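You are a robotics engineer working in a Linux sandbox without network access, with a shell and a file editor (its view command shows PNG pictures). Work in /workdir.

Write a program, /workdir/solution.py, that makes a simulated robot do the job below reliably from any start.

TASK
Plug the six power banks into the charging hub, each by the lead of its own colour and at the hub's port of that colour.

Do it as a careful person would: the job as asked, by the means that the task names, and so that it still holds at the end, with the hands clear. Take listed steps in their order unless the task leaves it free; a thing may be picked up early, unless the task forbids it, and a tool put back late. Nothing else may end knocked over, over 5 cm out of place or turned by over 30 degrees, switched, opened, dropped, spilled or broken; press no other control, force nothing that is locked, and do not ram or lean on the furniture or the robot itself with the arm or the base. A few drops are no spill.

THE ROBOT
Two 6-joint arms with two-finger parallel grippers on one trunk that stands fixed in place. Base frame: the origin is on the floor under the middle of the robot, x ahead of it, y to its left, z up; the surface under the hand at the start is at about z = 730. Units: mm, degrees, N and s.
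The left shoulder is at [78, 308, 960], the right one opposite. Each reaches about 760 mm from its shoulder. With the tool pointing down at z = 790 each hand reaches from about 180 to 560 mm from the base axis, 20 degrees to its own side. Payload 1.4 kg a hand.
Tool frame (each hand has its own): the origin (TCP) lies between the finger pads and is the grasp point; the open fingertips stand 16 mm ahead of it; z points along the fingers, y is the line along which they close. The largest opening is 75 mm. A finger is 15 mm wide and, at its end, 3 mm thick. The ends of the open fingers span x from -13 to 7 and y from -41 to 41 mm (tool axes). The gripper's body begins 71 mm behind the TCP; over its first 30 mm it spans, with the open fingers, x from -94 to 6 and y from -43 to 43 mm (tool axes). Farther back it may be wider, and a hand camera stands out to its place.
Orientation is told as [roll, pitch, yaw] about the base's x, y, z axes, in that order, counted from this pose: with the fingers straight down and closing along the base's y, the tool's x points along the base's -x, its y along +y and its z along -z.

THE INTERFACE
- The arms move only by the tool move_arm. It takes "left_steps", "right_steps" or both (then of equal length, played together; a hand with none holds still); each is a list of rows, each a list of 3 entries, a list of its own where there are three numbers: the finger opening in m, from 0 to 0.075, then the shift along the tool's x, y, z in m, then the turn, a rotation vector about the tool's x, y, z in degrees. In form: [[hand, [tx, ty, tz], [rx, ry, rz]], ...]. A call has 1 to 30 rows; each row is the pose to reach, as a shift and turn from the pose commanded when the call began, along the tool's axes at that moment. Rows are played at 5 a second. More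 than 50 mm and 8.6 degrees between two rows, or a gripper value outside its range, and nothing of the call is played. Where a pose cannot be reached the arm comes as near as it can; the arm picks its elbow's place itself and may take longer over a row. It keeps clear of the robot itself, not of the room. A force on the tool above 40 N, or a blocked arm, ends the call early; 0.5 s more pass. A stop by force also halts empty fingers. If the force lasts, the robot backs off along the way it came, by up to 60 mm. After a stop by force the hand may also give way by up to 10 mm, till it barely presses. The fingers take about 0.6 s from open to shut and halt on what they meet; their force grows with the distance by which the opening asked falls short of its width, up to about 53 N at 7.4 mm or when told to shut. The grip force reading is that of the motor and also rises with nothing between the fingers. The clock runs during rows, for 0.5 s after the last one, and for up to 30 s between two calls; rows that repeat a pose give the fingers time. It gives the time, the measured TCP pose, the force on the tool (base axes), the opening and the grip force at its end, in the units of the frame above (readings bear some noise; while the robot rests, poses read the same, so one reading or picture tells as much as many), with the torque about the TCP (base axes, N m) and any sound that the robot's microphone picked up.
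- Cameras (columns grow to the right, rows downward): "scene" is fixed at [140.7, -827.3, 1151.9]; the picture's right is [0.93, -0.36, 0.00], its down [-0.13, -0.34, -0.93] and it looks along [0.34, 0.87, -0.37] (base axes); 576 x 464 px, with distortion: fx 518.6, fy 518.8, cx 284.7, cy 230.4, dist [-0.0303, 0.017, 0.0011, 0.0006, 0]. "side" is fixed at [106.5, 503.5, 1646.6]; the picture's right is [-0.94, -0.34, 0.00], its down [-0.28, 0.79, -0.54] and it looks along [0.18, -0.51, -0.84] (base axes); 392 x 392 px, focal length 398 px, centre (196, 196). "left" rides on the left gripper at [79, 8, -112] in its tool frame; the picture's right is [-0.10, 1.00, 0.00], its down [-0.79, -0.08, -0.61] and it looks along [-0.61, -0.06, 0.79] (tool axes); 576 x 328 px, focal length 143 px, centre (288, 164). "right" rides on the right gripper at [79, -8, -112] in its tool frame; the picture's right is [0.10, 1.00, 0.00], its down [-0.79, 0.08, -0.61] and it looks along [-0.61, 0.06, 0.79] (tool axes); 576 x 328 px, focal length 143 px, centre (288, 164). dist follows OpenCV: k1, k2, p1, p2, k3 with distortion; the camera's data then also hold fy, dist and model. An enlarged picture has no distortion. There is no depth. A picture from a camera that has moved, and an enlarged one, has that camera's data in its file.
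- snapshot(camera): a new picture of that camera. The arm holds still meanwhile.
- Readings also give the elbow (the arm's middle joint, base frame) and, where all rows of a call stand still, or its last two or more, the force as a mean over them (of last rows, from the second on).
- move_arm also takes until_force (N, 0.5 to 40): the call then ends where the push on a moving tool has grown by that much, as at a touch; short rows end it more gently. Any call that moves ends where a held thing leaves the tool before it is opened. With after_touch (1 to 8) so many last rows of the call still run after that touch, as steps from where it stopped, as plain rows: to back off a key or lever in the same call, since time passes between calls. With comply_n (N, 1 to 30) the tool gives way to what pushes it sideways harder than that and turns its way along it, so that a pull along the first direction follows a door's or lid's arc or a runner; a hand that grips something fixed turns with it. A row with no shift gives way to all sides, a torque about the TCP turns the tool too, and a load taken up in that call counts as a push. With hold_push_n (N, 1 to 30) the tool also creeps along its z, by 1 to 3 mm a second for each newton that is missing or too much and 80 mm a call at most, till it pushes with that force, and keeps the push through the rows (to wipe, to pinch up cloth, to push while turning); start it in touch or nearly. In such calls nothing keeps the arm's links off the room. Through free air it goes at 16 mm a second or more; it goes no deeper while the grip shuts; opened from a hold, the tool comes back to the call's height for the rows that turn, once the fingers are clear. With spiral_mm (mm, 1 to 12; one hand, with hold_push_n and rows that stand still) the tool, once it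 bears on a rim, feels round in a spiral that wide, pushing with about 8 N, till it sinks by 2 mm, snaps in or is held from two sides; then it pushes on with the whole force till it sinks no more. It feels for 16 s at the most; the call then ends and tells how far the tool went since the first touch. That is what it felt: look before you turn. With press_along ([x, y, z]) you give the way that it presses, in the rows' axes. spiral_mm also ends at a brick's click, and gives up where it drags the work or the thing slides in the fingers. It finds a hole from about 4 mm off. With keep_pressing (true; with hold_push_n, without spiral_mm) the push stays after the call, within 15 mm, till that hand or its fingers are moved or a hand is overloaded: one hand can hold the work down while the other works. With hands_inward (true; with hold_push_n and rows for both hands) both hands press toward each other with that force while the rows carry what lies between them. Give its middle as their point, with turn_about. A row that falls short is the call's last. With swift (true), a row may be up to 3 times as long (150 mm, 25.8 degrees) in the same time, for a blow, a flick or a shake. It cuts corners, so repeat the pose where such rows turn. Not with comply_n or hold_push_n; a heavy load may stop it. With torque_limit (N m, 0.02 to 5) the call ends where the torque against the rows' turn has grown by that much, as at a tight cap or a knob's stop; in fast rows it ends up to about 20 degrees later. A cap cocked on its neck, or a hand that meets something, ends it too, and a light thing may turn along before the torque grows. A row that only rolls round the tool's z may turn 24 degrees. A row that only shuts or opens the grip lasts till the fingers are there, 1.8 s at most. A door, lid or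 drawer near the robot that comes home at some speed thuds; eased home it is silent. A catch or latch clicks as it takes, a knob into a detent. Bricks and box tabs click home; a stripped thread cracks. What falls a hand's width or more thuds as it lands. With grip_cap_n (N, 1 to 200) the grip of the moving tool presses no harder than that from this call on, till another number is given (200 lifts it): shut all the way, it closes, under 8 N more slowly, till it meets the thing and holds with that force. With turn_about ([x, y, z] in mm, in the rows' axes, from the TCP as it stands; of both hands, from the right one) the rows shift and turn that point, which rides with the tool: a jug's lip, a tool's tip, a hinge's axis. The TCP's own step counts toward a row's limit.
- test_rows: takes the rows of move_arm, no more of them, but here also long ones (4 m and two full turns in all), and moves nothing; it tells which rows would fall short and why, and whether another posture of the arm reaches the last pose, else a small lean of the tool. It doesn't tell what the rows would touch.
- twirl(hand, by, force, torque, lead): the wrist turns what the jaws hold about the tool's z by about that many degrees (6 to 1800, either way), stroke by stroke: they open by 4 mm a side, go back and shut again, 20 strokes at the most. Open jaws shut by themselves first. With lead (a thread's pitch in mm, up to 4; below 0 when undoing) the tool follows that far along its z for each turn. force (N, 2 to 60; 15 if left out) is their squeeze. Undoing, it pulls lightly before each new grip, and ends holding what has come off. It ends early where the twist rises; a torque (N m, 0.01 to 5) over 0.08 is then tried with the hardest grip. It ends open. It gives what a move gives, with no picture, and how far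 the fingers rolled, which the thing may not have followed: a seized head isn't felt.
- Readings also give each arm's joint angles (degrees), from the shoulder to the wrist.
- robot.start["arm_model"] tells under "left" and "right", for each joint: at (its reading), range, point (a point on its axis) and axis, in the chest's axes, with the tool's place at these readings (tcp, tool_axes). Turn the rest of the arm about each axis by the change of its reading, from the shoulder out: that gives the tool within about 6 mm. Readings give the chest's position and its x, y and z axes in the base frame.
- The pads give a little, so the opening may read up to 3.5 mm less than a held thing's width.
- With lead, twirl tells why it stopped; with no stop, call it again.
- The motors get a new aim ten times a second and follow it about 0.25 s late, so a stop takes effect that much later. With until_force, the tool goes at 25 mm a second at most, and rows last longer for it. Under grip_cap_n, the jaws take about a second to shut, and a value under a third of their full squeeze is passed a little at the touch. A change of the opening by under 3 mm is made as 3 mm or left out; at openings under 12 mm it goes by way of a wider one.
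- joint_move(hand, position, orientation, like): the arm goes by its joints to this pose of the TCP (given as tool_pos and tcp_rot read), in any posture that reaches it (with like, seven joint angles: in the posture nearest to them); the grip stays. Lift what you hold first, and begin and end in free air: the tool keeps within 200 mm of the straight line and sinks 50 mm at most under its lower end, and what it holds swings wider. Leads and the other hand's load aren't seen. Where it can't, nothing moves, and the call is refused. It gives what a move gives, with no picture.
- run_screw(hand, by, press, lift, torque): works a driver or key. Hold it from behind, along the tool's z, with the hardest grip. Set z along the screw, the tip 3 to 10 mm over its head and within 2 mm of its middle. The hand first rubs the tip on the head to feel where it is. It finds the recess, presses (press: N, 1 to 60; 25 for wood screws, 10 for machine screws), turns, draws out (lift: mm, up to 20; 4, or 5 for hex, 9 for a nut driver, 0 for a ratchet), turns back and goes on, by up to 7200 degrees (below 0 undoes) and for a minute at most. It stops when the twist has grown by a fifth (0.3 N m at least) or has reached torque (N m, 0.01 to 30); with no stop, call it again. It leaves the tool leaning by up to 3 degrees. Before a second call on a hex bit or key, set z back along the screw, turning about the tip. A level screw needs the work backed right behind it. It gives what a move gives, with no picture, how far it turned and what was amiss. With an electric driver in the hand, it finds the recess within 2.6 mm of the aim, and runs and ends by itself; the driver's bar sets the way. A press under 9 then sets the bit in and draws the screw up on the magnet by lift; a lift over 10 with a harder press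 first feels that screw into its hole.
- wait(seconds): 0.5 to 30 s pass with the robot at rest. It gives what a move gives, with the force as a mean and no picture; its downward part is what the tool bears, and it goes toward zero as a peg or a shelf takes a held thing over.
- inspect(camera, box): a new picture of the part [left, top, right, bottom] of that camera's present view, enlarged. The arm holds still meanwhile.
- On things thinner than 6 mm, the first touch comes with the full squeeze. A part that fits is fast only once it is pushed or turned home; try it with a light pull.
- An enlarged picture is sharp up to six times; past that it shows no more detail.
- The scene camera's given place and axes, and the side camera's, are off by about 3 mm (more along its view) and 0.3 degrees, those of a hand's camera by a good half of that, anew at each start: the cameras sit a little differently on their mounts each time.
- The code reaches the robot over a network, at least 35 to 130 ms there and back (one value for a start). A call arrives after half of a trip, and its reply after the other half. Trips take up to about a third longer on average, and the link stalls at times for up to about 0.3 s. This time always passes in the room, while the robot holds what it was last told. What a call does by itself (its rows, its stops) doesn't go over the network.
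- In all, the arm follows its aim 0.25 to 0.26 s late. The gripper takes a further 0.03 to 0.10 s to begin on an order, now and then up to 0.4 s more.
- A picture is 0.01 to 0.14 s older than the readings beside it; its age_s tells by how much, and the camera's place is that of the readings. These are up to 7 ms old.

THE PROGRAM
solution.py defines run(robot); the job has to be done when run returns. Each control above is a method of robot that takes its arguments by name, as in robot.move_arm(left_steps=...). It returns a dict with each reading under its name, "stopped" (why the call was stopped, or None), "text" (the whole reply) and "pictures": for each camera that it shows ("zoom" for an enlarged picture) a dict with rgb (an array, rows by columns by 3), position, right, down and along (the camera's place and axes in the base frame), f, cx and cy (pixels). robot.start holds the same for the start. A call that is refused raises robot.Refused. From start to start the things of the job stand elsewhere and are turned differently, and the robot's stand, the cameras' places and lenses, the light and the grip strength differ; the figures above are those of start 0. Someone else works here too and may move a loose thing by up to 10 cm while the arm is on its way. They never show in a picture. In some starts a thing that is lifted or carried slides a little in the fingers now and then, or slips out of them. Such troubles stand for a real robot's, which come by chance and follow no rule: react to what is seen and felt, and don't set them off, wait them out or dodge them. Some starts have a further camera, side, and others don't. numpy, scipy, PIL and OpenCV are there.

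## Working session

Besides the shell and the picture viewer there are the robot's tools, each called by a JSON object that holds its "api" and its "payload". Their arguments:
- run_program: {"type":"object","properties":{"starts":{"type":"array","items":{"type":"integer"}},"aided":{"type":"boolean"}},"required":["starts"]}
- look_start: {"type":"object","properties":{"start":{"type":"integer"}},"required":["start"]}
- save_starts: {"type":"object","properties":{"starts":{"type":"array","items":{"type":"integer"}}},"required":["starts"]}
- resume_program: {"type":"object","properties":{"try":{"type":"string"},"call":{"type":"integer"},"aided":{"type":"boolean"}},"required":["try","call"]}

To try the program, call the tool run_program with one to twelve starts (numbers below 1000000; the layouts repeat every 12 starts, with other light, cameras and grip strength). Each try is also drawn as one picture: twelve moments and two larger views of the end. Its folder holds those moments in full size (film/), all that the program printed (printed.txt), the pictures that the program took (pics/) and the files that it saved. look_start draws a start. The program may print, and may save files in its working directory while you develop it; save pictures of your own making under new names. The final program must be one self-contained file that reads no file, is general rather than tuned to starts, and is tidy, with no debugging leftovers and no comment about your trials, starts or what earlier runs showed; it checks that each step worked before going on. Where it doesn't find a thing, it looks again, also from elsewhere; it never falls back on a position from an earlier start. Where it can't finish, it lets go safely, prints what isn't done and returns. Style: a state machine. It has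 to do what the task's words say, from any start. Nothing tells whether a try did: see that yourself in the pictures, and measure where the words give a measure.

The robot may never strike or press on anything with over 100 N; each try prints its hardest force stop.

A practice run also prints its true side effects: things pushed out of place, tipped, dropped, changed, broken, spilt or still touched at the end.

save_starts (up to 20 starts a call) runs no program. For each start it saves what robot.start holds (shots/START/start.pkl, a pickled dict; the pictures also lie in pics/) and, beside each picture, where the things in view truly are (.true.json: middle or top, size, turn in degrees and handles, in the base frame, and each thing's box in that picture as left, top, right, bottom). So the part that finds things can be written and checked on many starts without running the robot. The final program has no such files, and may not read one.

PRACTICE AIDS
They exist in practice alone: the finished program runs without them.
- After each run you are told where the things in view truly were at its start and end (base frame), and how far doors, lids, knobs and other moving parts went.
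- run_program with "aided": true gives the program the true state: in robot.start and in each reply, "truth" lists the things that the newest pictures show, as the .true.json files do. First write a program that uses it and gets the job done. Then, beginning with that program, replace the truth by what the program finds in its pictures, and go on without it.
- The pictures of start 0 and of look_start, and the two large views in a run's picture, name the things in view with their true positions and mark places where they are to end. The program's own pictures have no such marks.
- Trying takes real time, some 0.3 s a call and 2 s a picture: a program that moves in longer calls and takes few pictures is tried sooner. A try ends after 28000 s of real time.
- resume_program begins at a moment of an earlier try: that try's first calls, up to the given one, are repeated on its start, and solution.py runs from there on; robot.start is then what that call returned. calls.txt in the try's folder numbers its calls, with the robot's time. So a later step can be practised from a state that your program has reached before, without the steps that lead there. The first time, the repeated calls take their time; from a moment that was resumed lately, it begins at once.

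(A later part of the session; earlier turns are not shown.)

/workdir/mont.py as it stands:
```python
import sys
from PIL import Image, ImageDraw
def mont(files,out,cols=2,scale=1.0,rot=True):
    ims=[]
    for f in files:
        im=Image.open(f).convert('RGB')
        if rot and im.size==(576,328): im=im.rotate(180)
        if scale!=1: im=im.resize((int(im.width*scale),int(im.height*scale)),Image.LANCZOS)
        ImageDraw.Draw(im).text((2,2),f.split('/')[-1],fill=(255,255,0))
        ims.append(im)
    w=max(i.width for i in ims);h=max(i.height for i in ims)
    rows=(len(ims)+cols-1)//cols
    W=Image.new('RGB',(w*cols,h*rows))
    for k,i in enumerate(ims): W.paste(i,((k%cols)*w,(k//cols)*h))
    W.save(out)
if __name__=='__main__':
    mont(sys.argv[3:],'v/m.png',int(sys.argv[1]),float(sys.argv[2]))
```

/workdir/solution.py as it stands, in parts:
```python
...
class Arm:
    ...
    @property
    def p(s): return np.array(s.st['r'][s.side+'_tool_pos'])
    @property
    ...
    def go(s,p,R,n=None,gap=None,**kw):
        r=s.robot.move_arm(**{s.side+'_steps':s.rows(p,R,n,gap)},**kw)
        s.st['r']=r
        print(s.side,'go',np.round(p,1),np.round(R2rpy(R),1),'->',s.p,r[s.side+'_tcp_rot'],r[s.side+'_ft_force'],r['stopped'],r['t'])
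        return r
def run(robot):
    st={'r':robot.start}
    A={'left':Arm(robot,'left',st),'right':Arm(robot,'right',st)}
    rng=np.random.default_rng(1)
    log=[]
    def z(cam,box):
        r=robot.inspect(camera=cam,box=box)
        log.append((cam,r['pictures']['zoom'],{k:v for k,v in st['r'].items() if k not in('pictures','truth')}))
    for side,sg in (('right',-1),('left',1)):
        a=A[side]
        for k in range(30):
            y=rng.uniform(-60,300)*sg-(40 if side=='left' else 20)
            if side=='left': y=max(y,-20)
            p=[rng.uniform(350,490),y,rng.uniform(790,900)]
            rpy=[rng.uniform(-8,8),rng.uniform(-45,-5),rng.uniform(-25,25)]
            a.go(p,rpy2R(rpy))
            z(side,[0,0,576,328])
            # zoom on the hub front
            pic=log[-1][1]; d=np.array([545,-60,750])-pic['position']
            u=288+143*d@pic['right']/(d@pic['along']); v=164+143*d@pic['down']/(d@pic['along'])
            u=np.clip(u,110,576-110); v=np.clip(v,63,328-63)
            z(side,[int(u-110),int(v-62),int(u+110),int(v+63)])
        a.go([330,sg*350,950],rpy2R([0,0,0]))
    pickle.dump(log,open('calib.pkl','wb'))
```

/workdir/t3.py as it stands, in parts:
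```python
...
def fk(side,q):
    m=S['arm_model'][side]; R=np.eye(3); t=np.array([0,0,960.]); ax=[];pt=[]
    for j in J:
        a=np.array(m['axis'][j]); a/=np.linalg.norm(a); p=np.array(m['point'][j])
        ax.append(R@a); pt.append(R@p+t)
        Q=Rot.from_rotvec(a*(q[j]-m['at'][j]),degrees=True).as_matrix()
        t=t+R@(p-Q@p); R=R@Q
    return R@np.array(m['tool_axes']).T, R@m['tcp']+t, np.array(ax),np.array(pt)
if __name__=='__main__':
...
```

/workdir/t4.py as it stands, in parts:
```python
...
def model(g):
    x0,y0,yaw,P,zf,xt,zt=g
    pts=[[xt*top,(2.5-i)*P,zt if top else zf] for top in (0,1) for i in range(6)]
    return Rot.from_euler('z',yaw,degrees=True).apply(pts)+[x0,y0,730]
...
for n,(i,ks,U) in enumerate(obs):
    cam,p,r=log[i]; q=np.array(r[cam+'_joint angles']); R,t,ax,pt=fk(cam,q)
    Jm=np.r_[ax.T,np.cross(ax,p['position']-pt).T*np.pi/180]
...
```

View /workdir/v/m.png

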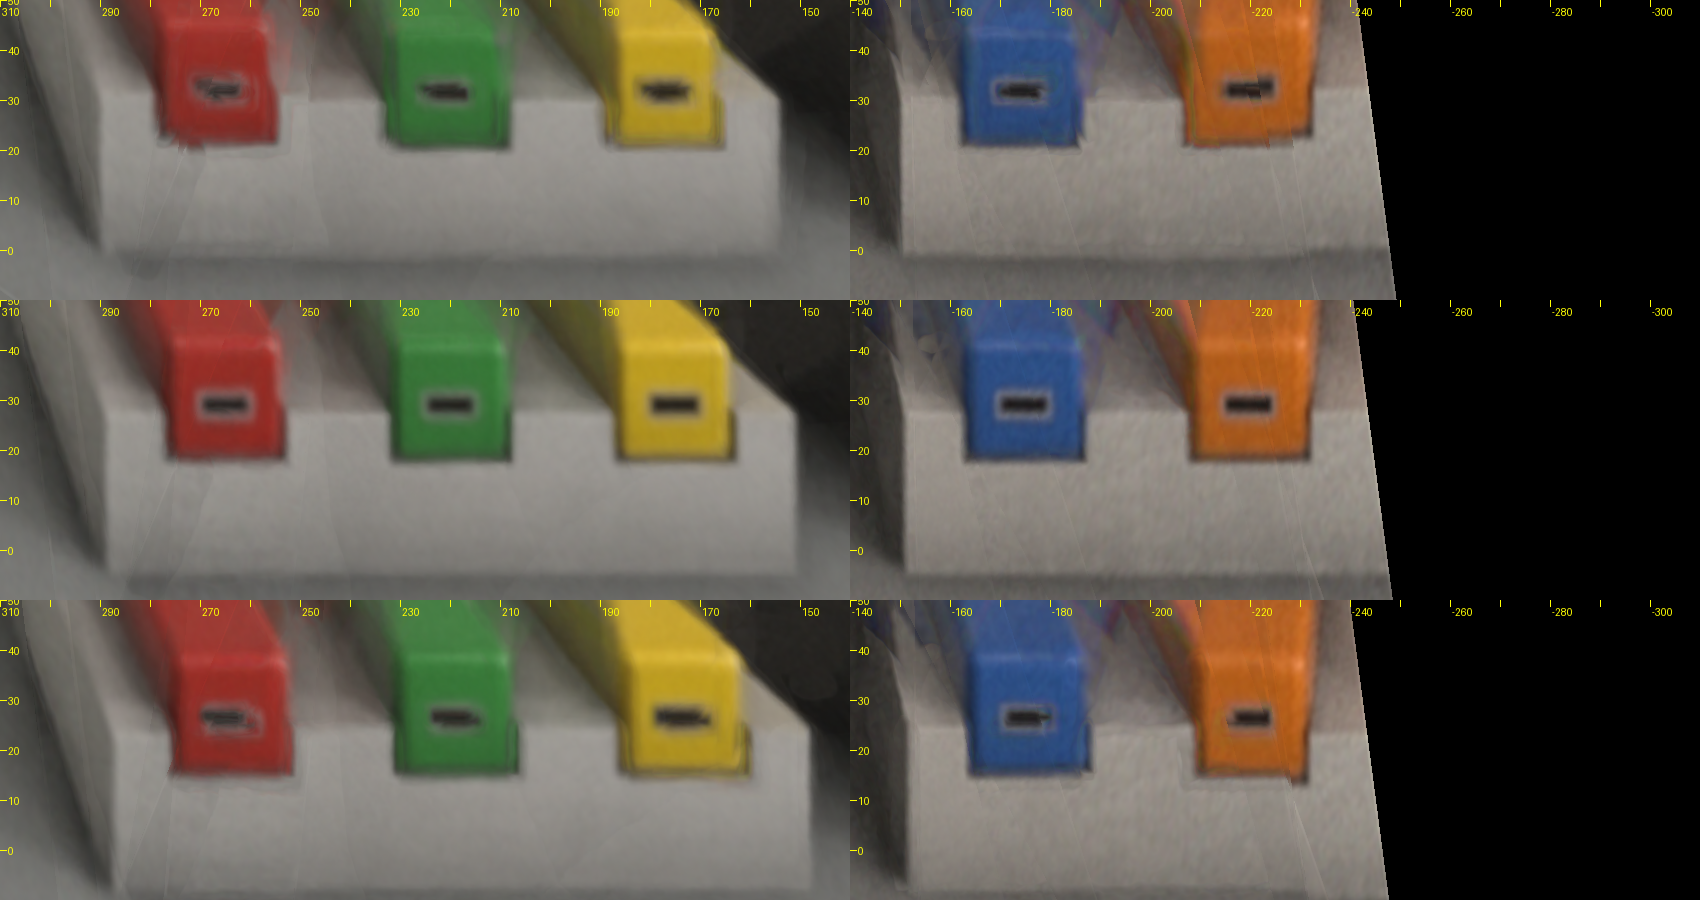

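```bash
cd /workdir
cat > core.py <<'EOF'
import numpy as np, cv2, pickle, time
from scipy.spatial.transform import Rotation
from scipy.optimize import least_squares

NAMES = ('red', 'orange', 'yellow', 'green', 'blue', 'purple')
HUES = np.array([2.0, 23.0, 46.0, 124.0, 221.0, 275.0])
PORT_Y = (2.5 - np.arange(6)) * 36.0
BANK_Y = np.array([265.0, 220.0, 175.0, -175.0, -220.0, -265.0])
PORT_Z = 32.0
DOWN = np.diag([-1.0, 1.0, -1.0])
JOINTS = [0, 1, 3, 4, 5, 6]

def turn(v): return Rotation.from_rotvec(v, degrees=True).as_matrix()
def turn_of(R): return Rotation.from_matrix(R).as_rotvec(degrees=True)
def euler(roll=0.0, pitch=0.0, yaw=0.0): return Rotation.from_euler('xyz', [roll, pitch, yaw], degrees=True).as_matrix()
def angles(R): return Rotation.from_matrix(R[:3,:3]).as_euler('xyz', degrees=True)
def pose(p=(0,0,0), R=None):
    T = np.eye(4); T[:3, 3] = p
    if R is not None: T[:3, :3] = R
    return T
inv = np.linalg.inv
def carry(T, X): return np.asarray(X) @ T[:3, :3].T + T[:3, 3]
def tool(p, tilt=25.0, yaw=0.0, roll=0.0): return pose(p, euler(0,0,yaw) @ euler(roll) @ euler(0, -tilt) @ DOWN)

class Chain:
    def __init__(self, model, chest):
        self.zero = np.array(model['at'])[JOINTS]
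        self.limits = np.array(model['range'])[JOINTS]
        self.points = carry(chest, np.array(model['point'])[JOINTS])
        axes = np.array(model['axis'])[JOINTS] @ chest[:3, :3].T
        self.axes = axes / np.linalg.norm(axes, axis=1, keepdims=True)
        self.home = chest @ pose(model['tcp'], Rotation.from_matrix(np.array(model['tool_axes']).T).as_matrix())
    def forward(self, q):
        turns = turn(self.axes * (q - self.zero)[:, None])
        T = np.eye(4); axes = []; points = []
        for R, a, p in zip(turns, self.axes, self.points):
            axes.append(T[:3, :3] @ a); points.append(carry(T, p))
            T = T @ pose(p - R @ p, R)
        return T @ self.home, np.array(axes), np.array(points)
    def solve(self, goal, q):
        q = np.array(q, float)
        for _ in range(40):
            T, axes, points = self.forward(q)
            err = np.r_[goal[:3, 3] - T[:3, 3], 4 * turn_of(goal[:3, :3] @ T[:3, :3].T)]
            if np.linalg.norm(err) < 0.02: break
            J = np.r_[np.radians(np.cross(axes, T[:3, 3] - points).T), 4 * axes.T]
            step = np.linalg.solve(J.T @ J + 0.02 * np.eye(6), J.T @ err)
            q = np.clip(q + step * min(1, 20 / np.abs(step).max()), self.limits[:, 0], self.limits[:, 1])
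        return q, np.linalg.norm(err)

class View:
    def __init__(self, pic, gain=None):
        self.rgb = pic['rgb']; self.f, self.cx, self.cy = pic['f'], pic['cx'], pic['cy']
        self.read = pose(pic['position'], Rotation.from_matrix(np.stack([pic['right'], pic['down'], pic['along']], 1)).as_matrix())
        self.T = self.read
        img = self.rgb.astype(np.float32)
        if gain is None:
            hi, lo = img.max(2), img.min(2)
            grey = img[(hi > 60) & (hi < 235) & (hi - lo < 0.3 * hi)]
            gain = np.median(grey / grey.mean(1, keepdims=True), 0)
        self.gain = gain
        self.img = cv2.GaussianBlur(img / gain, (0, 0), 0.6)
        hsv = cv2.cvtColor(self.img / 255, cv2.COLOR_RGB2HSV)
        self.chroma = self.img.max(2) - self.img.min(2)
        off = np.abs((hsv[..., :1] - HUES + 180) % 360 - 180)
        self.kind = np.where((hsv[..., 1] > 0.3) & (self.chroma > 28) & (off.min(2) < 25), off.argmin(2), -1)
    def project(self, X, T=None):
        c = carry(inv(self.T if T is None else T), X)
        return c[..., :2] / np.maximum(c[..., 2:], 1.0) * self.f + [self.cx, self.cy]
    def rays(self, uv):
        uv = np.asarray(uv, float)
        d = np.concatenate([(uv - [self.cx, self.cy]) / self.f, np.ones(uv.shape[:-1] + (1,))], -1)
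        return d @ self.T[:3, :3].T
    def on_level(self, uv, z):
        d = self.rays(uv)
        return self.T[:3, 3] + d * (z - self.T[2, 3]) / np.minimum(d[..., 2:], -1e-3)
    def blobs(self):
        out = []
        for c in range(6):
            n, lab, st, _ = cv2.connectedComponentsWithStats((self.kind == c).astype(np.uint8))
            for i in range(1, n):
                x, y, w, h, area = st[i]
                if area < 25 or x < 3 or y < 3 or x + w > lab.shape[1] - 3 or y + h > lab.shape[0] - 3: continue
                win = np.s_[y - 3:y + h + 3, x - 3:x + w + 3]
                m = lab[win] == i
                wgt = np.clip((self.chroma[win] / np.percentile(self.chroma[win][m], 75) - 0.25) / 0.5, 0, 1)
                M = cv2.moments((wgt * cv2.dilate(m.astype(np.uint8), np.ones((5, 5)))).astype(np.float32))
                fill = M['m00'] ** 2 / (12 * np.sqrt(max(M['mu20'] * M['mu02'] - M['mu11'] ** 2, 1e-6)))
                if 0.985 < fill < 1.04: out.append((c, np.array([M['m10'], M['m01']]) / M['m00'] + [x - 3, y - 3], M['m00']))
        return out

LABELS = np.array([[0, y, 11.0] for y in PORT_Y] + [[14.6, y, 53.9] for y in PORT_Y])

class Hand:
    def __init__(self, rig, side):
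        self.rig, self.side = rig, side
        s = rig.robot.start
        self.chain = Chain(s['arm_model'][side], pose(s['chest position'], np.array(s['chest axes']).T))
        self.dq = np.zeros(6); self.gap = 75.0
        v = View(s['pictures'][side]); self.gain = v.gain
        self.mount = inv(self.read()) @ v.read
    def get(self, k): return np.array(self.rig.state[self.side + '_' + k])
    def q(self): return self.get('joint angles')[JOINTS]
    def read(self): return pose(self.get('tool_pos'), euler(*self.get('tcp_rot')) @ DOWN)
    def fix(self, q, dq=None):
        return inv(self.rig.station) @ self.chain.forward(q + (self.dq if dq is None else dq))[0] @ inv(self.chain.forward(q)[0])
    def true(self): return self.fix(self.q()) @ self.read()
    def as_read(self, T):
        q, miss = self.chain.solve(self.rig.station @ T, self.q() + self.dq)
        if miss > 1: print('unreachable', miss)
        return inv(self.fix(q - self.dq)) @ T
    def rows(self, T, n=None, step=40.0, gap=None):
        if gap is not None: self.gap = gap
        D = inv(self.read()) @ self.as_read(T)
        d, rv = D[:3, 3], turn_of(D[:3, :3])
        n = n or int(np.clip(np.ceil(max(np.linalg.norm(d) / step, np.linalg.norm(rv) / 7)), 1, 30))
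        return [[self.gap / 1000, list(d * k / n / 1000), list(rv * k / n)] for k in range(1, n + 1)]
    def play(self, rows, **kw):
        r = self.rig.robot.move_arm(**{self.side + '_steps': rows}, **kw)
        self.rig.state = r
        return r
    def go(self, T, n=None, step=40.0, gap=None, **kw):
        r = self.play(self.rows(T, n, step, gap), **kw)
        E = self.true()
        print(self.side[0], 'go', T[:3, 3].round(1), 'err', (E[:3, 3] - T[:3, 3]).round(1), turn_of(E[:3, :3] @ T[:3, :3].T).round(1), self.get('ft_force'), self.get('finger_gap'), r['stopped'] or '', r['t'])
        return r
    def settle(self, T, tol=1.0, tries=4, **kw):
        for _ in range(tries):
            self.go(T, **kw)
            if np.linalg.norm(self.true()[:3, 3] - T[:3, 3]) < tol: break
    def look(self, X=None, zoom=1.0):
        w, h = 576 / zoom, 328 / zoom
        if X is None: u, v = 288, 164
        else:
            c = carry(inv(self.true() @ self.mount), X); u, v = c[:2] / c[2] * 143 + [288, 164]
        l, t = np.clip(u - w / 2, 0, 576 - w), np.clip(v - h / 2, 0, 328 - h)
        r = self.rig.robot.inspect(camera=self.side, box=[int(l), int(t), int(l) + int(w), int(t) + int(h)])
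        view = View(r['pictures']['zoom'], self.gain); view.q = self.q(); view.hand = self
        view.T = self.fix(view.q) @ view.read
        self.rig.log.append(dict(side=self.side, pic=r['pictures']['zoom'], state={k: v for k, v in self.rig.state.items() if k not in ('pictures', 'truth')}, dq=self.dq.copy(), station=self.rig.station.copy(), T=view.T, truth=r.get('truth'), tag=self.rig.tag))
        return view

def match_labels(view, blobs):
    """Best assignment of blobs to the 12 labels; returns (T of camera in station frame, index pairs)."""
    uv = np.array([b[1] for b in blobs]); col = np.array([b[0] for b in blobs])
    G = view.on_level(uv, 11.0); best = (0,)
    for a in range(len(blobs)):
        for b in range(len(blobs)):
            d = G[a] - G[b]
            if d[1] <= abs(d[0]) * 1.5 or col[a] == col[b]: continue
            for n in range(2, 6):
                s = 36 * n / np.linalg.norm(d)
                if not 0.8 < s < 1.25: continue
                for i in range(6 - n):
                    # the camera's height is rescaled so that the two blobs lie n ports apart
                    R = euler(yaw=np.degrees(np.arctan2(d[0], d[1])))
                    T = pose(LABELS[i] + R @ (view.T[:3, 3] - G[a]) * s, R @ view.T[:3, :3])
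                    scale = view.f / np.linalg.norm(LABELS[i] - T[:3, 3])
                    D = np.linalg.norm(view.project(LABELS, T)[:, None] - uv, axis=2) / scale
                    j = D.argmin(1); hit = D.min(1) < 8
                    both = hit[:6] & hit[6:]
                    score = hit.sum() + (both & (col[j[:6]] == col[j[6:]])).sum() - 3 * (both & (col[j[:6]] != col[j[6:]])).sum() - D.min(1)[hit].mean() / 8
                    if score > best[0]: best = (score, T, np.nonzero(hit)[0], j[hit])
    return best

class Rig:
    def __init__(self, robot):
        self.robot, self.state = robot, robot.start
        self.station = pose([0, 0, 730.0]); self.log = []; self.tag = ''
        self.hands = {s: Hand(self, s) for s in ('left', 'right')}
        self.seen = []
    def calibrate(self):
        hands = list(self.hands.values())
        def res(v):
            self.station = pose(v[:3], euler(yaw=v[3])); out = [v[4:] / 2, [(v[2] - 730) / 3]]
            for view, X, uv in self.seen:
                dq = v[4:].reshape(2, 6)[hands.index(view.hand)]
                out.append(((view.project(X, view.hand.fix(view.q, dq) @ view.read) - uv) / view.f * 400).ravel())
            return np.concatenate(out)
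        s = least_squares(res, np.r_[self.station[:3, 3], angles(self.station)[2], hands[0].dq, hands[1].dq], loss='soft_l1')
        res(s.x); hands[0].dq, hands[1].dq = s.x[4:].reshape(2, 6)
        print('calib', s.x.round(2), np.abs(s.fun[13:]).mean().round(2))
    def sight(self, view):
        blobs = view.blobs(); best = match_labels(view, blobs) if len(blobs) > 5 else (0,)
        if best[0] < 9: print('no hub', best[0]); return False
        _, T, ks, js = best
        if not self.seen:
            S = self.station @ view.T @ inv(T); self.station = pose([S[0, 3], S[1, 3], 730], euler(yaw=angles(S)[2]))
            self.colours = {k % 6: blobs[j][0] for k, j in zip(ks, js)}
        self.seen.append((view, LABELS[ks], np.array([blobs[j][1] for j in js])))
        return True
    def refine(self, view, sigma=0.5):
        hand = view.hand; blobs = view.blobs(); X = []; uv = []
        for k, L in enumerate(LABELS):
            scale = view.f / np.linalg.norm(L - view.T[:3, 3])
            for c, u, a in blobs:
                if c == self.colours[k % 6] and np.linalg.norm(view.project(L) - u) < 7 * scale: X.append(L); uv.append(u)
        if len(X) < 3: print('few labels', len(X)); return
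        before = hand.true()
        f = lambda dq: np.r_[((view.project(np.array(X), hand.fix(view.q, dq) @ view.read) - uv) / 0.15).ravel(), (dq - hand.dq) / sigma]
        s = least_squares(f, hand.dq, loss='cauchy', f_scale=2, x_scale=1.0) if False else least_squares(f, least_squares(f, hand.dq, loss='soft_l1').x, loss='cauchy', f_scale=2)
        hand.dq = s.x; view.T = hand.fix(view.q) @ view.read; self.log[-1]['T'] = view.T
        print('refine', len(X), 'med', np.median(np.abs(s.fun[:-6]) * .15).round(2), 'moved', (hand.true()[:3, 3] - before[:3, 3]).round(2), 'dq', hand.dq.round(2))
    def survey(self):
        for side, sg in (('right', -1), ('left', 1)):
            h = self.hands[side]
            if not self.seen:
                h.go(tool([440, -80, 150], 35)); self.sight(h.look([530, 0, 20], 1.6)); self.calibrate()
            for p, tilt, yaw in (([-70, sg * 60, 120], 35, 0), ([-90, sg * 200, 130], 25, -sg * 20), ([-60, sg * 20, 90], 40, sg * 15)):
                h.go(tool(p, tilt, yaw)); self.sight(h.look([0, 0, 25], 2))
            self.calibrate()
            h.go(inv(self.station) @ tool([330, sg * 400, 930], 10))
EOF
cat core.py > solution.py; cat >> solution.py <<'EOF'
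def run(robot):
    np.set_printoptions(suppress=True,linewidth=170)
    rig=Rig(robot); rig.survey(); print(rig.colours)
    h=rig.hands['right']
    T=tool([-50,-20,85],35)
    h.settle(T); rig.refine(h.look([0,-20,25],2.2))
    # response to small steps
    for ax in range(3):
        for d in (1,1,1,1,-1,-1,-1,-1,-1,-1,3,-3):
            v=np.zeros(3); v[ax]=d
            a=h.true()[:3,3]; ra=h.read()[:3,3]
            h.play([[0.075,list(h.true()[:3,:3].T@v/1000),[0,0,0]]])
            import io,contextlib
            with contextlib.redirect_stdout(io.StringIO()): rig.refine(h.look([0,-20,25],2.2),0.2)
            print(v,'read',(h.read()[:3,3]-ra).round(1),'true',(h.true()[:3,3]-a).round(1),h.get('ft_force'))
    # finger shape, seen by the other hand
    l=rig.hands['left']
    h.settle(tool([-80,-20,120],0),gap=16)
    l.settle(tool([-80,130,130],50,-70))
    rig.tag='finger'
    l.look([-80,-20,130],2); l.look([-80,-20,115],6)
    h.look([-80,-20,110],3); h.look([-80,-20,110],6)
    pickle.dump(rig.log,open('log.pkl','wb'))
EOF
```

```text
(no output)
```

{"api": "run_program", "payload": {"starts": [0]}}

```text
start 0: the program ran to its end; ended at 71 s after 99 calls; force stops 0; side effects: none; picture: runs/006_start0/film.png
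truly, at the start (base frame, mm): orange lead middle [355.0, 100.0, 732.0]; orange large plug middle [474.0, 134.0, 734.0], turned -64.0 degrees; orange small plug middle [455.0, 173.0, 734.0], turned -64.0 degrees; red lead middle [349.0, 65.0, 732.0]; red large plug middle [472.0, 85.0, 734.0], turned -91.0 degrees; red small plug middle [471.0, 41.0, 734.0], turned -91.0 degrees; blue lead middle [361.0, 6.0, 732.0]; blue large plug middle [473.0, -48.0, 734.0], turned -105.0 degrees; blue small plug middle [484.0, -5.0, 734.0], turned -105.0 degrees; yellow lead middle [329.0, -140.0, 732.0]; yellow large plug middle [453.0, -140.0, 734.0], turned -100.0 degrees; yellow small plug middle [445.0, -183.0, 734.0], turned -100.0 degrees; purple lead middle [292.0, -216.0, 732.0]; purple large plug middle [400.0, -277.0, 734.0], turned -109.0 degrees; purple small plug middle [414.0, -236.0, 734.0], turned -109.0 degrees; green lead middle [317.0, -361.0, 732.0]
truly, at the end (base frame, mm): orange lead middle [355.0, 100.0, 732.0]; orange large plug middle [474.0, 134.0, 734.0], turned -64.0 degrees; orange small plug middle [455.0, 173.0, 734.0], turned -64.0 degrees; red lead middle [349.0, 65.0, 732.0]; red large plug middle [472.0, 85.0, 734.0], turned -91.0 degrees; red small plug middle [471.0, 41.0, 734.0], turned -91.0 degrees; blue lead middle [361.0, 6.0, 732.0]; blue large plug middle [473.0, -48.0, 734.0], turned -105.0 degrees; blue small plug middle [484.0, -5.0, 734.0], turned -105.0 degrees; yellow lead middle [329.0, -140.0, 732.0]; yellow large plug middle [453.0, -140.0, 734.0], turned -100.0 degrees; yellow small plug middle [445.0, -183.0, 734.0], turned -100.0 degrees; purple lead middle [292.0, -216.0, 732.0]; purple large plug middle [400.0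, -277.0, 734.0], turned -109.0 degrees; purple small plug middle [414.0, -236.0, 734.0], turned -109.0 degrees; green lead middle [317.0, -361.0, 732.0]
.  0.  0.] read [-0.2  0.2  0.1] true [-0.2 -0.1  0. ] [ 1.6  0.5 -0.1]
[-1.  0.  0.] read [-0.1  0.1 -0.1] true [-0.1  0.  -0.1] [1.2 0.3 0. ]
[-1.  0.  0.] read [-2.1 -1.  -1.9] true [-2.  -1.3 -2. ] [1.6 0.  0.8]
[-1.  0.  0.] read [-0.3  0.2 -0.2] true [-0.2 -0.  -0.1] [1.7 0.8 0. ]
[3. 0. 0.] read [ 0.3 -0.7  0.1] true [ 0.2 -0.2  0.1] [ 0.1 -0.4 -0.8]
[-3.  0.  0.] read [-0.4  0.5 -0.4] true [-0.3 -0.  -0.5] [0.7 1.1 0. ]
[0. 1. 0.] read [-0.4  0.6 -0.1] true [-0.4  0.5 -0.2] [ 1.3  1.7 -0.4]
[0. 1. 0.] read [-0.4  0.4 -0.2] true [-0.3  0.3  0.1] [2.  0.1 0.1]
[0. 1. 0.] read [-0.2  0.9  0.1] true [-0.2  1.   0. ] [ 0.3 -0.7 -0.2]
[0. 1. 0.] read [-0.7  1.2  0.3] true [-0.8  1.1  0.3] [ 0.   1.  -0.4]
[ 0. -1.  0.] read [ 0.1 -0.2  0. ] true [-0. -0. -0.] [ 0.5 -0.2 -0.3]
[ 0. -1.  0.] read [ 0.4 -0.9 -0.3] true [ 0.2 -0.2 -0.1] [ 0.4  0.2 -0.1]
[ 0. -1.  0.] read [0. 0. 0.] true [-0.  0.  0.] [0.9 0.1 0.3]
[ 0. -1.  0.] read [ 0.3 -0.5  0. ] true [ 0.1  0.  -0. ] [0.6 0.3 0. ]
[ 0. -1.  0.] read [-0.2 -0.7 -0.3] true [-0.4 -0.1 -0.1] [ 1.1  1.6 -0.3]
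[ 0. -1.  0.] read [-0.3 -0.5 -0.3] true [-0.4 -0.3 -0.4] [ 1.7  1.1 -1.2]
[0. 3. 0.] read [-0.4  1.2 -0.1] true [ 0.   0.2 -0.3] [1.1 0.  0.1]
[ 0. -3.  0.] read [ 0.4 -1.5  0. ] true [-0.1 -0.5 -0. ] [ 2.7  1.7 -0.5]
[0. 0. 1.] read [-0.4 -0.1 -0.4] true [-0.3 -0.1 -0.4] [ 1.5  1.5 -0.5]
[0. 0. 1.] read [ 0.1 -0.3  0.1] true [ 0.1 -0.2  0. ] [ 0.5  0.4 -1.3]
[0. 0. 1.] read [0.  0.  0.4] true [-0.   0.   0.3] [ 0.7  1.4 -0.1]
[0. 0. 1.] read [0.1 0.  0.1] true [ 0.1 -0.1  0. ] [ 0.2  1.2 -0.8]
[ 0.  0. -1.] read [-0.1  0.  -0.2] true [-0.1 -0.  -0.1] [ 1.1  1.1 -0.4]
[ 0.  0. -1.] read [ 0.  -0.1  0. ] true [ 0.1 -0.2  0. ] [ 1.1  1.  -1.4]
[ 0.  0. -1.] read [ 0.   0.  -0.1] true [-0.   0.1 -0. ] [ 1.2  0.7 -0.7]
[ 0.  0. -1.] read [ 0.1  0.  -0.1] true [ 0. -0. -0.] [0.3 1.5 0.9]
[ 0.  0. -1.] read [0.3 0.1 0. ] true [ 0.5  0.  -0.1] [0.7 0.6 0.3]
[ 0.  0. -1.] read [ 0.6 -0.1  0. ] true [0.5 0.1 0.1] [-0.8  0.8 -0.1]
[0. 0. 3.] read [0.  0.  0.4] true [ 0.  -0.   0.1] [ 0.6  0.5 -0.5]
[ 0.  0. -3.] read [ 0.2  0.4 -0.2] true [ 0.5 -0.   0.3] [ 0.6  0.5 -0.1]
r go [-80. -20. 120.] err [-1.5 -1.4  1.9] [ 0.2 -0.5  0.2] [-5.4 -1.8  0.1] 16.3  65.2
r go [-80. -20. 120.] err [-0.2 -0.2 -0.4] [ 0.1 -0.3  0.2] [-2.3 -0.4  0. ] 16.3  66.0
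l go [-80. 130. 130.] err [-3.2  2.7  2. ] [0.1 0.6 0.5] [-4.2  2.3  1. ] 75.0  69.1
l go [-80. 130. 130.] err [ 0.7 -0.5 -0.3] [0.  0.1 0.1] [-1.5  0.6  0.3] 75.0  69.9
```

```bash
cd /workdir; d=$(ls -d runs/* | tail -1); head -70 $d/printed.txt | cut -c1-170; python3 mont.py 2 1.4 $(ls $d/pics/*zoom.png | tail -4)
```

```text
r go [440. -80. 150.] err [1.8 0.8 5.7] [ 0.6 -0.2  0.1] [0.6 0.4 1.4] 75.0  1.8
calib [522.83 -96.84 729.73   3.54   0.     0.     0.    -0.     0.     0.     0.     0.06   0.27   0.81   0.67  -0.64] 0.06
r go [-70. -60. 120.] err [-2.8 -1.8 -8.6] [-0.9  0.7 -0.6] [ 2.7  1.2 -0.8] 75.0  3.2
r go [ -90. -200.  130.] err [ 1.9 -0.1  3.6] [ 0.2 -1.   0.3] [-3.4  1.3 -0.6] 75.0  4.9
r go [-60. -20.  90.] err [-1.4 -0.1  2.7] [0.4 0.2 0.2] [-3.2 -2.  -0.1] 75.0  6.9
calib [ 513.08 -111.71  718.3    -0.51    0.      0.      0.     -0.     -0.      0.      0.      0.16    2.64    0.23    2.57    3.39] 0.78
r go [-180.5 -289.9  211.7] err [ 0.6  1.6 -0.8] [-0.6 -0.2 -0.3] [-0.1 -0.3  0.3] 75.0  9.8
l go [-70.  60. 120.] err [-0.9  1.7  3.4] [-0.2  0.2 -0.1] [-2.9  3.8 -0.8] 75.0  13.1
l go [-90. 200. 130.] err [ 1.  -2.4 -6.6] [0.6 0.  0.6] [ 3.  -1.2 -0.9] 75.0  14.8
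no hub 8.918669829474224
l go [-60.  20.  90.] err [-1.8  0.5  9.5] [-0.7 -0.1 -0.7] [-3.5  5.7 -0.5] 75.0  16.8
calib [ 519.75 -128.02  718.73   -2.56    2.75    1.22    0.65   -3.01    0.42    2.58   -2.07    0.12    2.6     0.28    2.56    3.37] 0.59
l go [-213.2  519.   211.3] err [-4.4 -1.2 -3.1] [ 0.6 -0.   0.5] [-1.  -0.8 -1.9] 75.0  20.7
{np.int64(0): 3, np.int64(1): 4, np.int64(2): 0, np.int64(3): 5, np.int64(4): 2, np.int64(5): 1}
r go [-50. -20.  85.] err [-5.5 -0.3  1.9] [0.1 0.9 0.6] [-2.4 -1.5  0.5] 75.0  23.2
r go [-50. -20.  85.] err [-0.5 -0.2 -0.9] [-0.1  0.  -0.1] [-1.8 -1.1 -0.1] 75.0  24.1
refine 9 med 0.04 moved [ 0.3  -0.24 -0.47] dq [-2.17  0.2   2.59  0.18  2.35  3.17]
[1. 0. 0.] read [0.9 0.3 0.2] true [0.9 0.3 0.2] [-1.2 -1.7  0.3]
[1. 0. 0.] read [1.8 0.7 0.6] true [1.9 0.8 0.5] [-2.1 -1.4  0.4]
[1. 0. 0.] read [ 1.2  0.1 -0.9] true [ 0.9  0.4 -0.8] [-2.2 -0.6  0.4]
[1. 0. 0.] read [1.5 0.4 0.9] true [1.5 0.8 0.7] [-2.2 -0.4  0.9]
[-1.  0.  0.] read [-0.3  0.7  0.1] true [-0.1  0.3 -0. ] [-0.9  0.4 -1. ]
[-1.  0.  0.] read [ 0.  -0.1 -0.1] true [ 0.1 -0.1 -0.1] [-0.2 -0.9  1. ]
[-1.  0.  0.] read [-0.2  0.2  0.1] true [-0.2 -0.1  0. ] [ 1.6  0.5 -0.1]
[-1.  0.  0.] read [-0.1  0.1 -0.1] true [-0.1  0.  -0.1] [1.2 0.3 0. ]
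[-1.  0.  0.] read [-2.1 -1.  -1.9] true [-2.  -1.3 -2. ] [1.6 0.  0.8]
[-1.  0.  0.] read [-0.3  0.2 -0.2] true [-0.2 -0.  -0.1] [1.7 0.8 0. ]
[3. 0. 0.] read [ 0.3 -0.7  0.1] true [ 0.2 -0.2  0.1] [ 0.1 -0.4 -0.8]
[-3.  0.  0.] read [-0.4  0.5 -0.4] true [-0.3 -0.  -0.5] [0.7 1.1 0. ]
[0. 1. 0.] read [-0.4  0.6 -0.1] true [-0.4  0.5 -0.2] [ 1.3  1.7 -0.4]
[0. 1. 0.] read [-0.4  0.4 -0.2] true [-0.3  0.3  0.1] [2.  0.1 0.1]
[0. 1. 0.] read [-0.2  0.9  0.1] true [-0.2  1.   0. ] [ 0.3 -0.7 -0.2]
[0. 1. 0.] read [-0.7  1.2  0.3] true [-0.8  1.1  0.3] [ 0.   1.  -0.4]
[ 0. -1.  0.] read [ 0.1 -0.2  0. ] true [-0. -0. -0.] [ 0.5 -0.2 -0.3]
[ 0. -1.  0.] read [ 0.4 -0.9 -0.3] true [ 0.2 -0.2 -0.1] [ 0.4  0.2 -0.1]
[ 0. -1.  0.] read [0. 0. 0.] true [-0.  0.  0.] [0.9 0.1 0.3]
[ 0. -1.  0.] read [ 0.3 -0.5  0. ] true [ 0.1  0.  -0. ] [0.6 0.3 0. ]
[ 0. -1.  0.] read [-0.2 -0.7 -0.3] true [-0.4 -0.1 -0.1] [ 1.1  1.6 -0.3]
[ 0. -1.  0.] read [-0.3 -0.5 -0.3] true [-0.4 -0.3 -0.4] [ 1.7  1.1 -1.2]
[0. 3. 0.] read [-0.4  1.2 -0.1] true [ 0.   0.2 -0.3] [1.1 0.  0.1]
[ 0. -3.  0.] read [ 0.4 -1.5  0. ] true [-0.1 -0.5 -0. ] [ 2.7  1.7 -0.5]
[0. 0. 1.] read [-0.4 -0.1 -0.4] true [-0.3 -0.1 -0.4] [ 1.5  1.5 -0.5]
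[0. 0. 1.] read [ 0.1 -0.3  0.1] true [ 0.1 -0.2  0. ] [ 0.5  0.4 -1.3]
[0. 0. 1.] read [0.  0.  0.4] true [-0.   0.   0.3] [ 0.7  1.4 -0.1]
[0. 0. 1.] read [0.1 0.  0.1] true [ 0.1 -0.1  0. ] [ 0.2  1.2 -0.8]
[ 0.  0. -1.] read [-0.1  0.  -0.2] true [-0.1 -0.  -0.1] [ 1.1  1.1 -0.4]
[ 0.  0. -1.] read [ 0.  -0.1  0. ] true [ 0.1 -0.2  0. ] [ 1.1  1.  -1.4]
[ 0.  0. -1.] read [ 0.   0.  -0.1] true [-0.   0.1 -0. ] [ 1.2  0.7 -0.7]
[ 0.  0. -1.] read [ 0.1  0.  -0.1] true [ 0. -0. -0.] [0.3 1.5 0.9]
[ 0.  0. -1.] read [0.3 0.1 0. ] true [ 0.5  0.  -0.1] [0.7 0.6 0.3]
[ 0.  0. -1.] read [ 0.6 -0.1  0. ] true [0.5 0.1 0.1] [-0.8  0.8 -0.1]
[0. 0. 3.] read [0.  0.  0.4] true [ 0.  -0.   0.1] [ 0.6  0.5 -0.5]
[ 0.  0. -3.] read [ 0.2  0.4 -0.2] true [ 0.5 -0.   0.3] [ 0.6  0.5 -0.1]
r go [-80. -20. 120.] err [-1.5 -1.4  1.9] [ 0.2 -0.5  0.2] [-5.4 -1.8  0.1] 16.3  65.2
r go [-80. -20. 120.] err [-0.2 -0.2 -0.4] [ 0.1 -0.3  0.2] [-2.3 -0.4  0. ] 16.3  66.0
l go [-80. 130. 130.] err [-3.2  2.7  2. ] [0.1 0.6 0.5] [-4.2  2.3  1. ] 75.0  69.1
l go [-80. 130. 130.] err [ 0.7 -0.5 -0.3] [0.  0.1 0.1] [-1.5  0.6  0.3] 75.0  69.9
```

View /workdir/v/m.png

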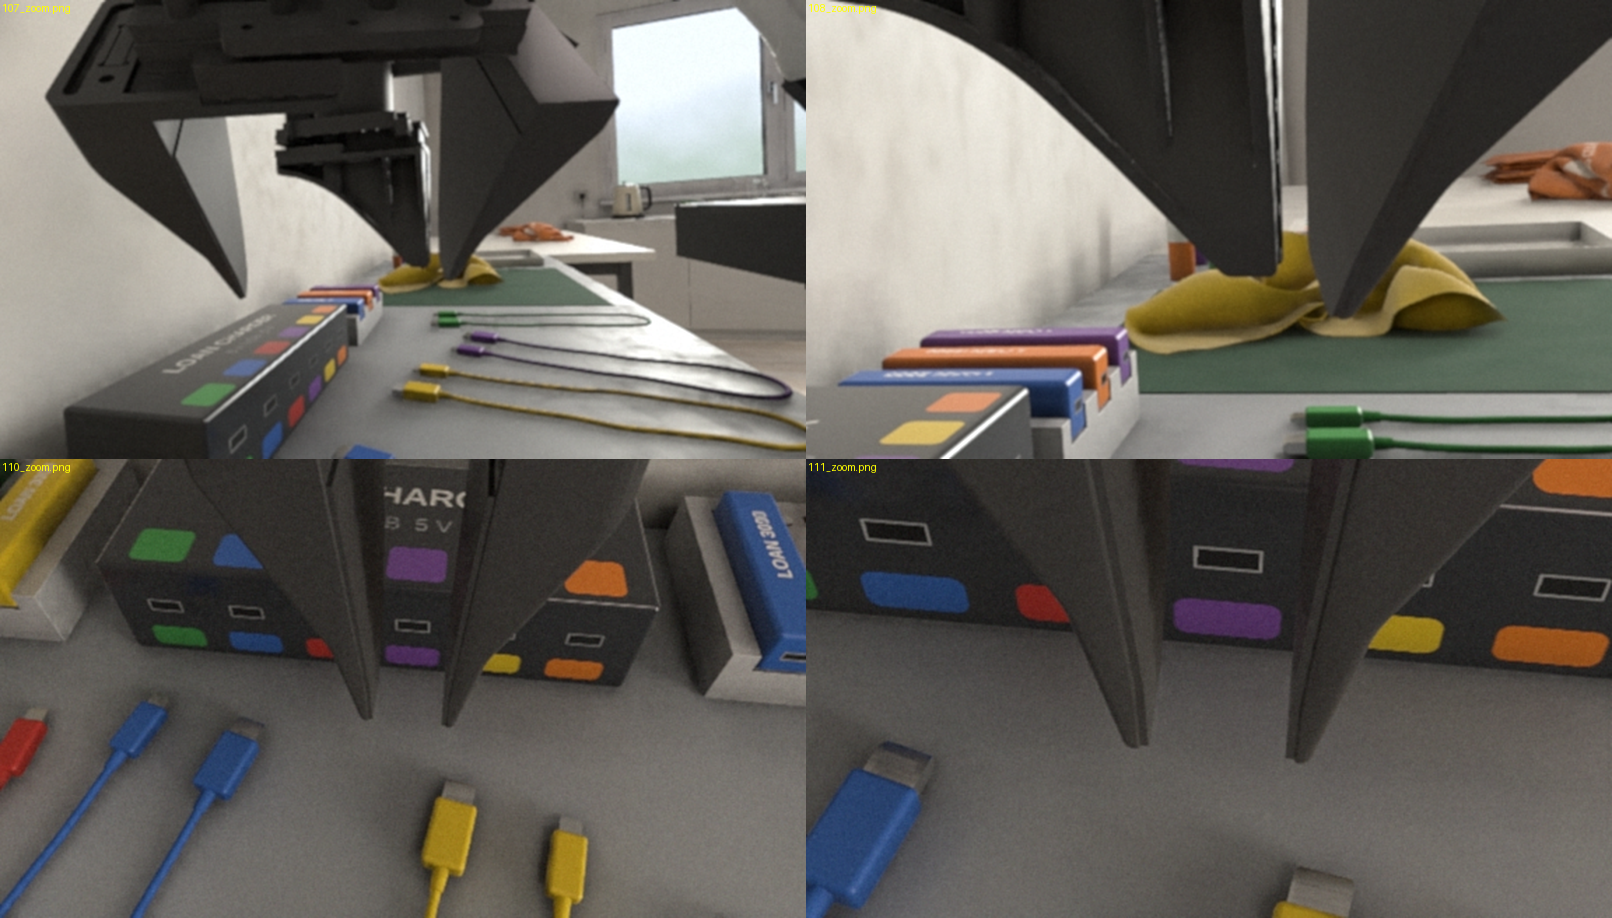

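```bash
cd /workdir; cat core.py > solution.py; cat >> solution.py <<'EOF'
def at_corner(p,tilt,yaw):
    return tool(p,tilt,yaw)@pose([-7,0,-16])
def run(robot):
    np.set_printoptions(suppress=True,linewidth=170)
    rig=Rig(robot); rig.survey()
    h=rig.hands['right']; l=rig.hands['left']
    c=np.array([-79.8,-39.8,0]); yaw=-10; d=euler(yaw=yaw)[:,0]
    g=c-8*d
    h.go(at_corner(g+[0,0,90],30,yaw),gap=32)
    h.settle(at_corner(g+[0,0,30],30,yaw))
    rig.refine(h.look([0,-40,25],2.2)); h.look(c,6)
    h.settle(at_corner(g+[0,0,14],30,yaw)); h.look(c,6)
    h.go(at_corner(g+[0,0,-3],30,yaw),n=3); rig.refine(h.look([0,-40,25],2.2)); h.look(c,6)
    h.play([[0,[0,0,0],[0,0,0]]]*2); h.gap=0
    print(h.get('finger_gap'),h.get('finger_force'),h.true()[:3,3]); rig.refine(h.look([0,-40,25],2.2)); h.look(c,6)
    G=h.true()@pose([7,0,16]); print('corner',G[:3,3])
    held=inv(h.true())@pose(c+[0,0,4.5],euler(yaw=yaw))
    h.go(pose([0,0,40])@h.true()); h.look(carry(h.true(),held[:3,3]),6)
    P=lambda x:pose([x-25,-54,32])@inv(held)
    h.settle(P(-30)); rig.refine(h.look([0,-54,30],2.2)); h.look([-20,-54,32],6)
    l.settle(tool([-30,90,90],35,-60))
    l.look([-30,-54,32],6)
    h.settle(P(-8)); rig.refine(h.look([0,-54,30],2.2)); h.look([-10,-54,32],6);l.look([-20,-54,32],6)
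    pickle.dump(rig.log,open('log.pkl','wb')); pickle.dump((held,rig.station,h.dq,l.dq,rig.colours),open('st.pkl','wb'))
EOF
cat > last.sh <<'EOF'
d=$(ls -d runs/* | tail -1); echo $d
EOF
```

```text
(no output)
```

{"api": "run_program", "payload": {"starts": [0]}}

```text
start 0: the program ran to its end; ended at 45 s after 49 calls; force stops 0; side effects: loan yellow large is still touched; picture: runs/007_start0/film.png
truly, at the start (base frame, mm): orange lead middle [355.0, 100.0, 732.0]; orange large plug middle [474.0, 134.0, 734.0], turned -64.0 degrees; orange small plug middle [455.0, 173.0, 734.0], turned -64.0 degrees; red lead middle [349.0, 65.0, 732.0]; red large plug middle [472.0, 85.0, 734.0], turned -91.0 degrees; red small plug middle [471.0, 41.0, 734.0], turned -91.0 degrees; blue lead middle [361.0, 6.0, 732.0]; blue large plug middle [473.0, -48.0, 734.0], turned -105.0 degrees; blue small plug middle [484.0, -5.0, 734.0], turned -105.0 degrees; yellow lead middle [329.0, -140.0, 732.0]; yellow large plug middle [453.0, -140.0, 734.0], turned -100.0 degrees; yellow small plug middle [445.0, -183.0, 734.0], turned -100.0 degrees; purple lead middle [292.0, -216.0, 732.0]; purple large plug middle [400.0, -277.0, 734.0], turned -109.0 degrees; purple small plug middle [414.0, -236.0, 734.0], turned -109.0 degrees; green lead middle [317.0, -361.0, 732.0]
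truly, at the end (base frame, mm): orange lead middle [355.0, 100.0, 732.0]; orange large plug middle [474.0, 134.0, 734.0], turned -64.0 degrees; orange small plug middle [455.0, 173.0, 734.0], turned -64.0 degrees; red lead middle [349.0, 65.0, 732.0]; red large plug middle [472.0, 85.0, 734.0], turned -91.0 degrees; red small plug middle [471.0, 41.0, 734.0], turned -91.0 degrees; blue lead middle [361.0, 6.0, 732.0]; blue large plug middle [473.0, -48.0, 734.0], turned -105.0 degrees; blue small plug middle [484.0, -5.0, 734.0], turned -105.0 degrees; yellow lead middle [359.0, -141.0, 739.0]; yellow large plug middle [497.0, -155.0, 764.0], turned -91.0 degrees; yellow small plug middle [448.0, -185.0, 734.0], turned -90.0 degrees; purple lead middle [292.0, -216.0, 732.0]; purple large plug middle [400.0, -277.0, 734.0], turned -109.0 degrees; purple small plug middle [414.0, -236.0, 734.0], turned -109.0 degrees; green lead middle [317.0, -361.0, 732.0]

no hub 6.904819627654075
l go [-60.  20.  90.] err [1.2 0.3 8.9] [-0.5 -0.4 -0.2] [ 1.2 -0.3 -0.9] 75.0  16.9
no hub 7.850164649468706
calib [ 516.02 -122.15  716.75   -2.15    1.95    0.99    0.22   -1.08   -1.06    2.78   -1.21   -0.14    3.64   -0.71    2.69    3.64] 0.74
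l go [-205.4  514.8  213.2] err [-4.2 -1.9 -2.5] [0.8 0.  0.2] [-2.9 -1.5 -1. ] 75.0  20.7
r go [-89.6 -38.1 107.4] err [-3.7 -1.   2.6] [0.3 0.8 0.5] [-2.4 -1.4  0.3] 32.2  23.0
r go [-89.6 -38.1  47.4] err [6.9 2.5 3.7] [ 0.3 -0.9 -0.1] [-0.1  1.   1.3] 32.2  24.1
r go [-89.6 -38.1  47.4] err [ 1.6  0.1 -0.1] [-0.1 -0.3 -0.2] [-0.2 -0.1  0.7] 32.2  24.9
r go [-89.6 -38.1  47.4] err [-2.1 -0.9 -2. ] [-0.3  0.2 -0.1] [0.5 0.4 0.3] 32.2  25.8
r go [-89.6 -38.1  47.4] err [-2.4 -0.9 -2. ] [-0.3  0.2 -0.1] [-0.2 -1.5  0.1] 32.2  26.6
refine 4 med 0.08 moved [ 2.13 -0.05 -2.06] dq [-1.43  0.45  3.29 -1.07  2.46  3.36]
r go [-89.6 -38.1  31.4] err [2.3 0.9 3.1] [ 0.3 -0.3  0. ] [ 0.9 -0.7  1.3] 32.2  27.9
r go [-89.6 -38.1  31.4] err [ 0.2  0.4 -0.3] [ 0.2 -0.   0.1] [-0.3  0.2  0.9] 32.2  28.8
r go [-89.6 -38.1  14.4] err [-2.  -0.5  2.9] [-0.1  0.5  0.1] [-1.9 -0.4  6.4] 32.2  30.2
refine 3 med 0.02 moved [ 0.88  0.39 -0.37] dq [-1.45  0.62  3.12 -1.17  2.4   3.22]
14.7 52.9 [-88.0827969  -36.66013322  17.49995341]
refine 4 med 0.08 moved [-3.37  0.14  0.94] dq [-1.08  0.16  3.59 -0.77  2.89  4.19]
corner [-89.51147911 -36.80357279   1.08112702]
r go [-91.4 -36.5  58.4] err [ -7.   -3.3 -14.1] [-0.8  1.5  0. ] [-0.3 -1.3 -1. ] 14.7  33.5
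r go [-67.  -52.8  45.9] err [2.7 2.9 9.1] [ 0.4 -1.  -0.3] [-3.8 -1.8  0.6] 14.7  34.7
r go [-67.  -52.8  45.9] err [ 1.3 -0.   0.9] [-0.1 -0.3  0.1] [-1.6  0.1  0.1] 14.7  35.6
r go [-67.  -52.8  45.9] err [ 0.5  0.  -0.6] [-0.1 -0.1  0.1] [-1.4 -0.4  1.3] 14.7  36.4
refine 5 med 0.07 moved [ 1.52  1.62 -0.52] dq [-0.94  0.48  3.28 -0.99  2.83  3.78]
l go [-30.  90.  90.] err [0.5 2.3 6.9] [-0.3  0.2  0.6] [-2.8  1.6  1.4] 75.0  39.9
l go [-30.  90.  90.] err [-1.5 -0.8 -1. ] [ 0.1  0.4 -0.1] [-1.6  1.7  2. ] 75.0  40.7
l go [-30.  90.  90.] err [ 1.9 -2.4  0.8] [-0.3 -0.5 -0.1] [-0.6  0.1  0.2] 75.0  41.6
l go [-30.  90.  90.] err [ 2.1 -0.3  0.1] [-0.1 -0.5 -0.2] [ 1.9 -1.3  0.1] 75.0  42.5
r go [-45.  -52.8  45.9] err [-1.   0.2 -0.4] [ 0.1 -0.  -0.1] [-2.9 -0.6  0.5] 14.7  43.5
r go [-45.  -52.8  45.9] err [0.2 0.7 0.3] [ 0.1 -0.  -0.1] [-2.6  0.2  0.5] 14.7  44.4
refine 5 med 0.12 moved [-0.15 -0.23  0.3 ] dq [-0.98  0.4   3.33 -0.96  2.76  3.7 ]
```

```bash
cd /workdir; d=$(ls -d runs/* | tail -1); python3 mont.py 3 1.1 $(ls $d/pics/*zoom.png | tail -14 | sed -n '2,3p;5p;7,14p'); tail -3 $d/calls.txt
```

```text
47 44.5 s inspect
48 44.8 s inspect
49 45.0 s inspect
```

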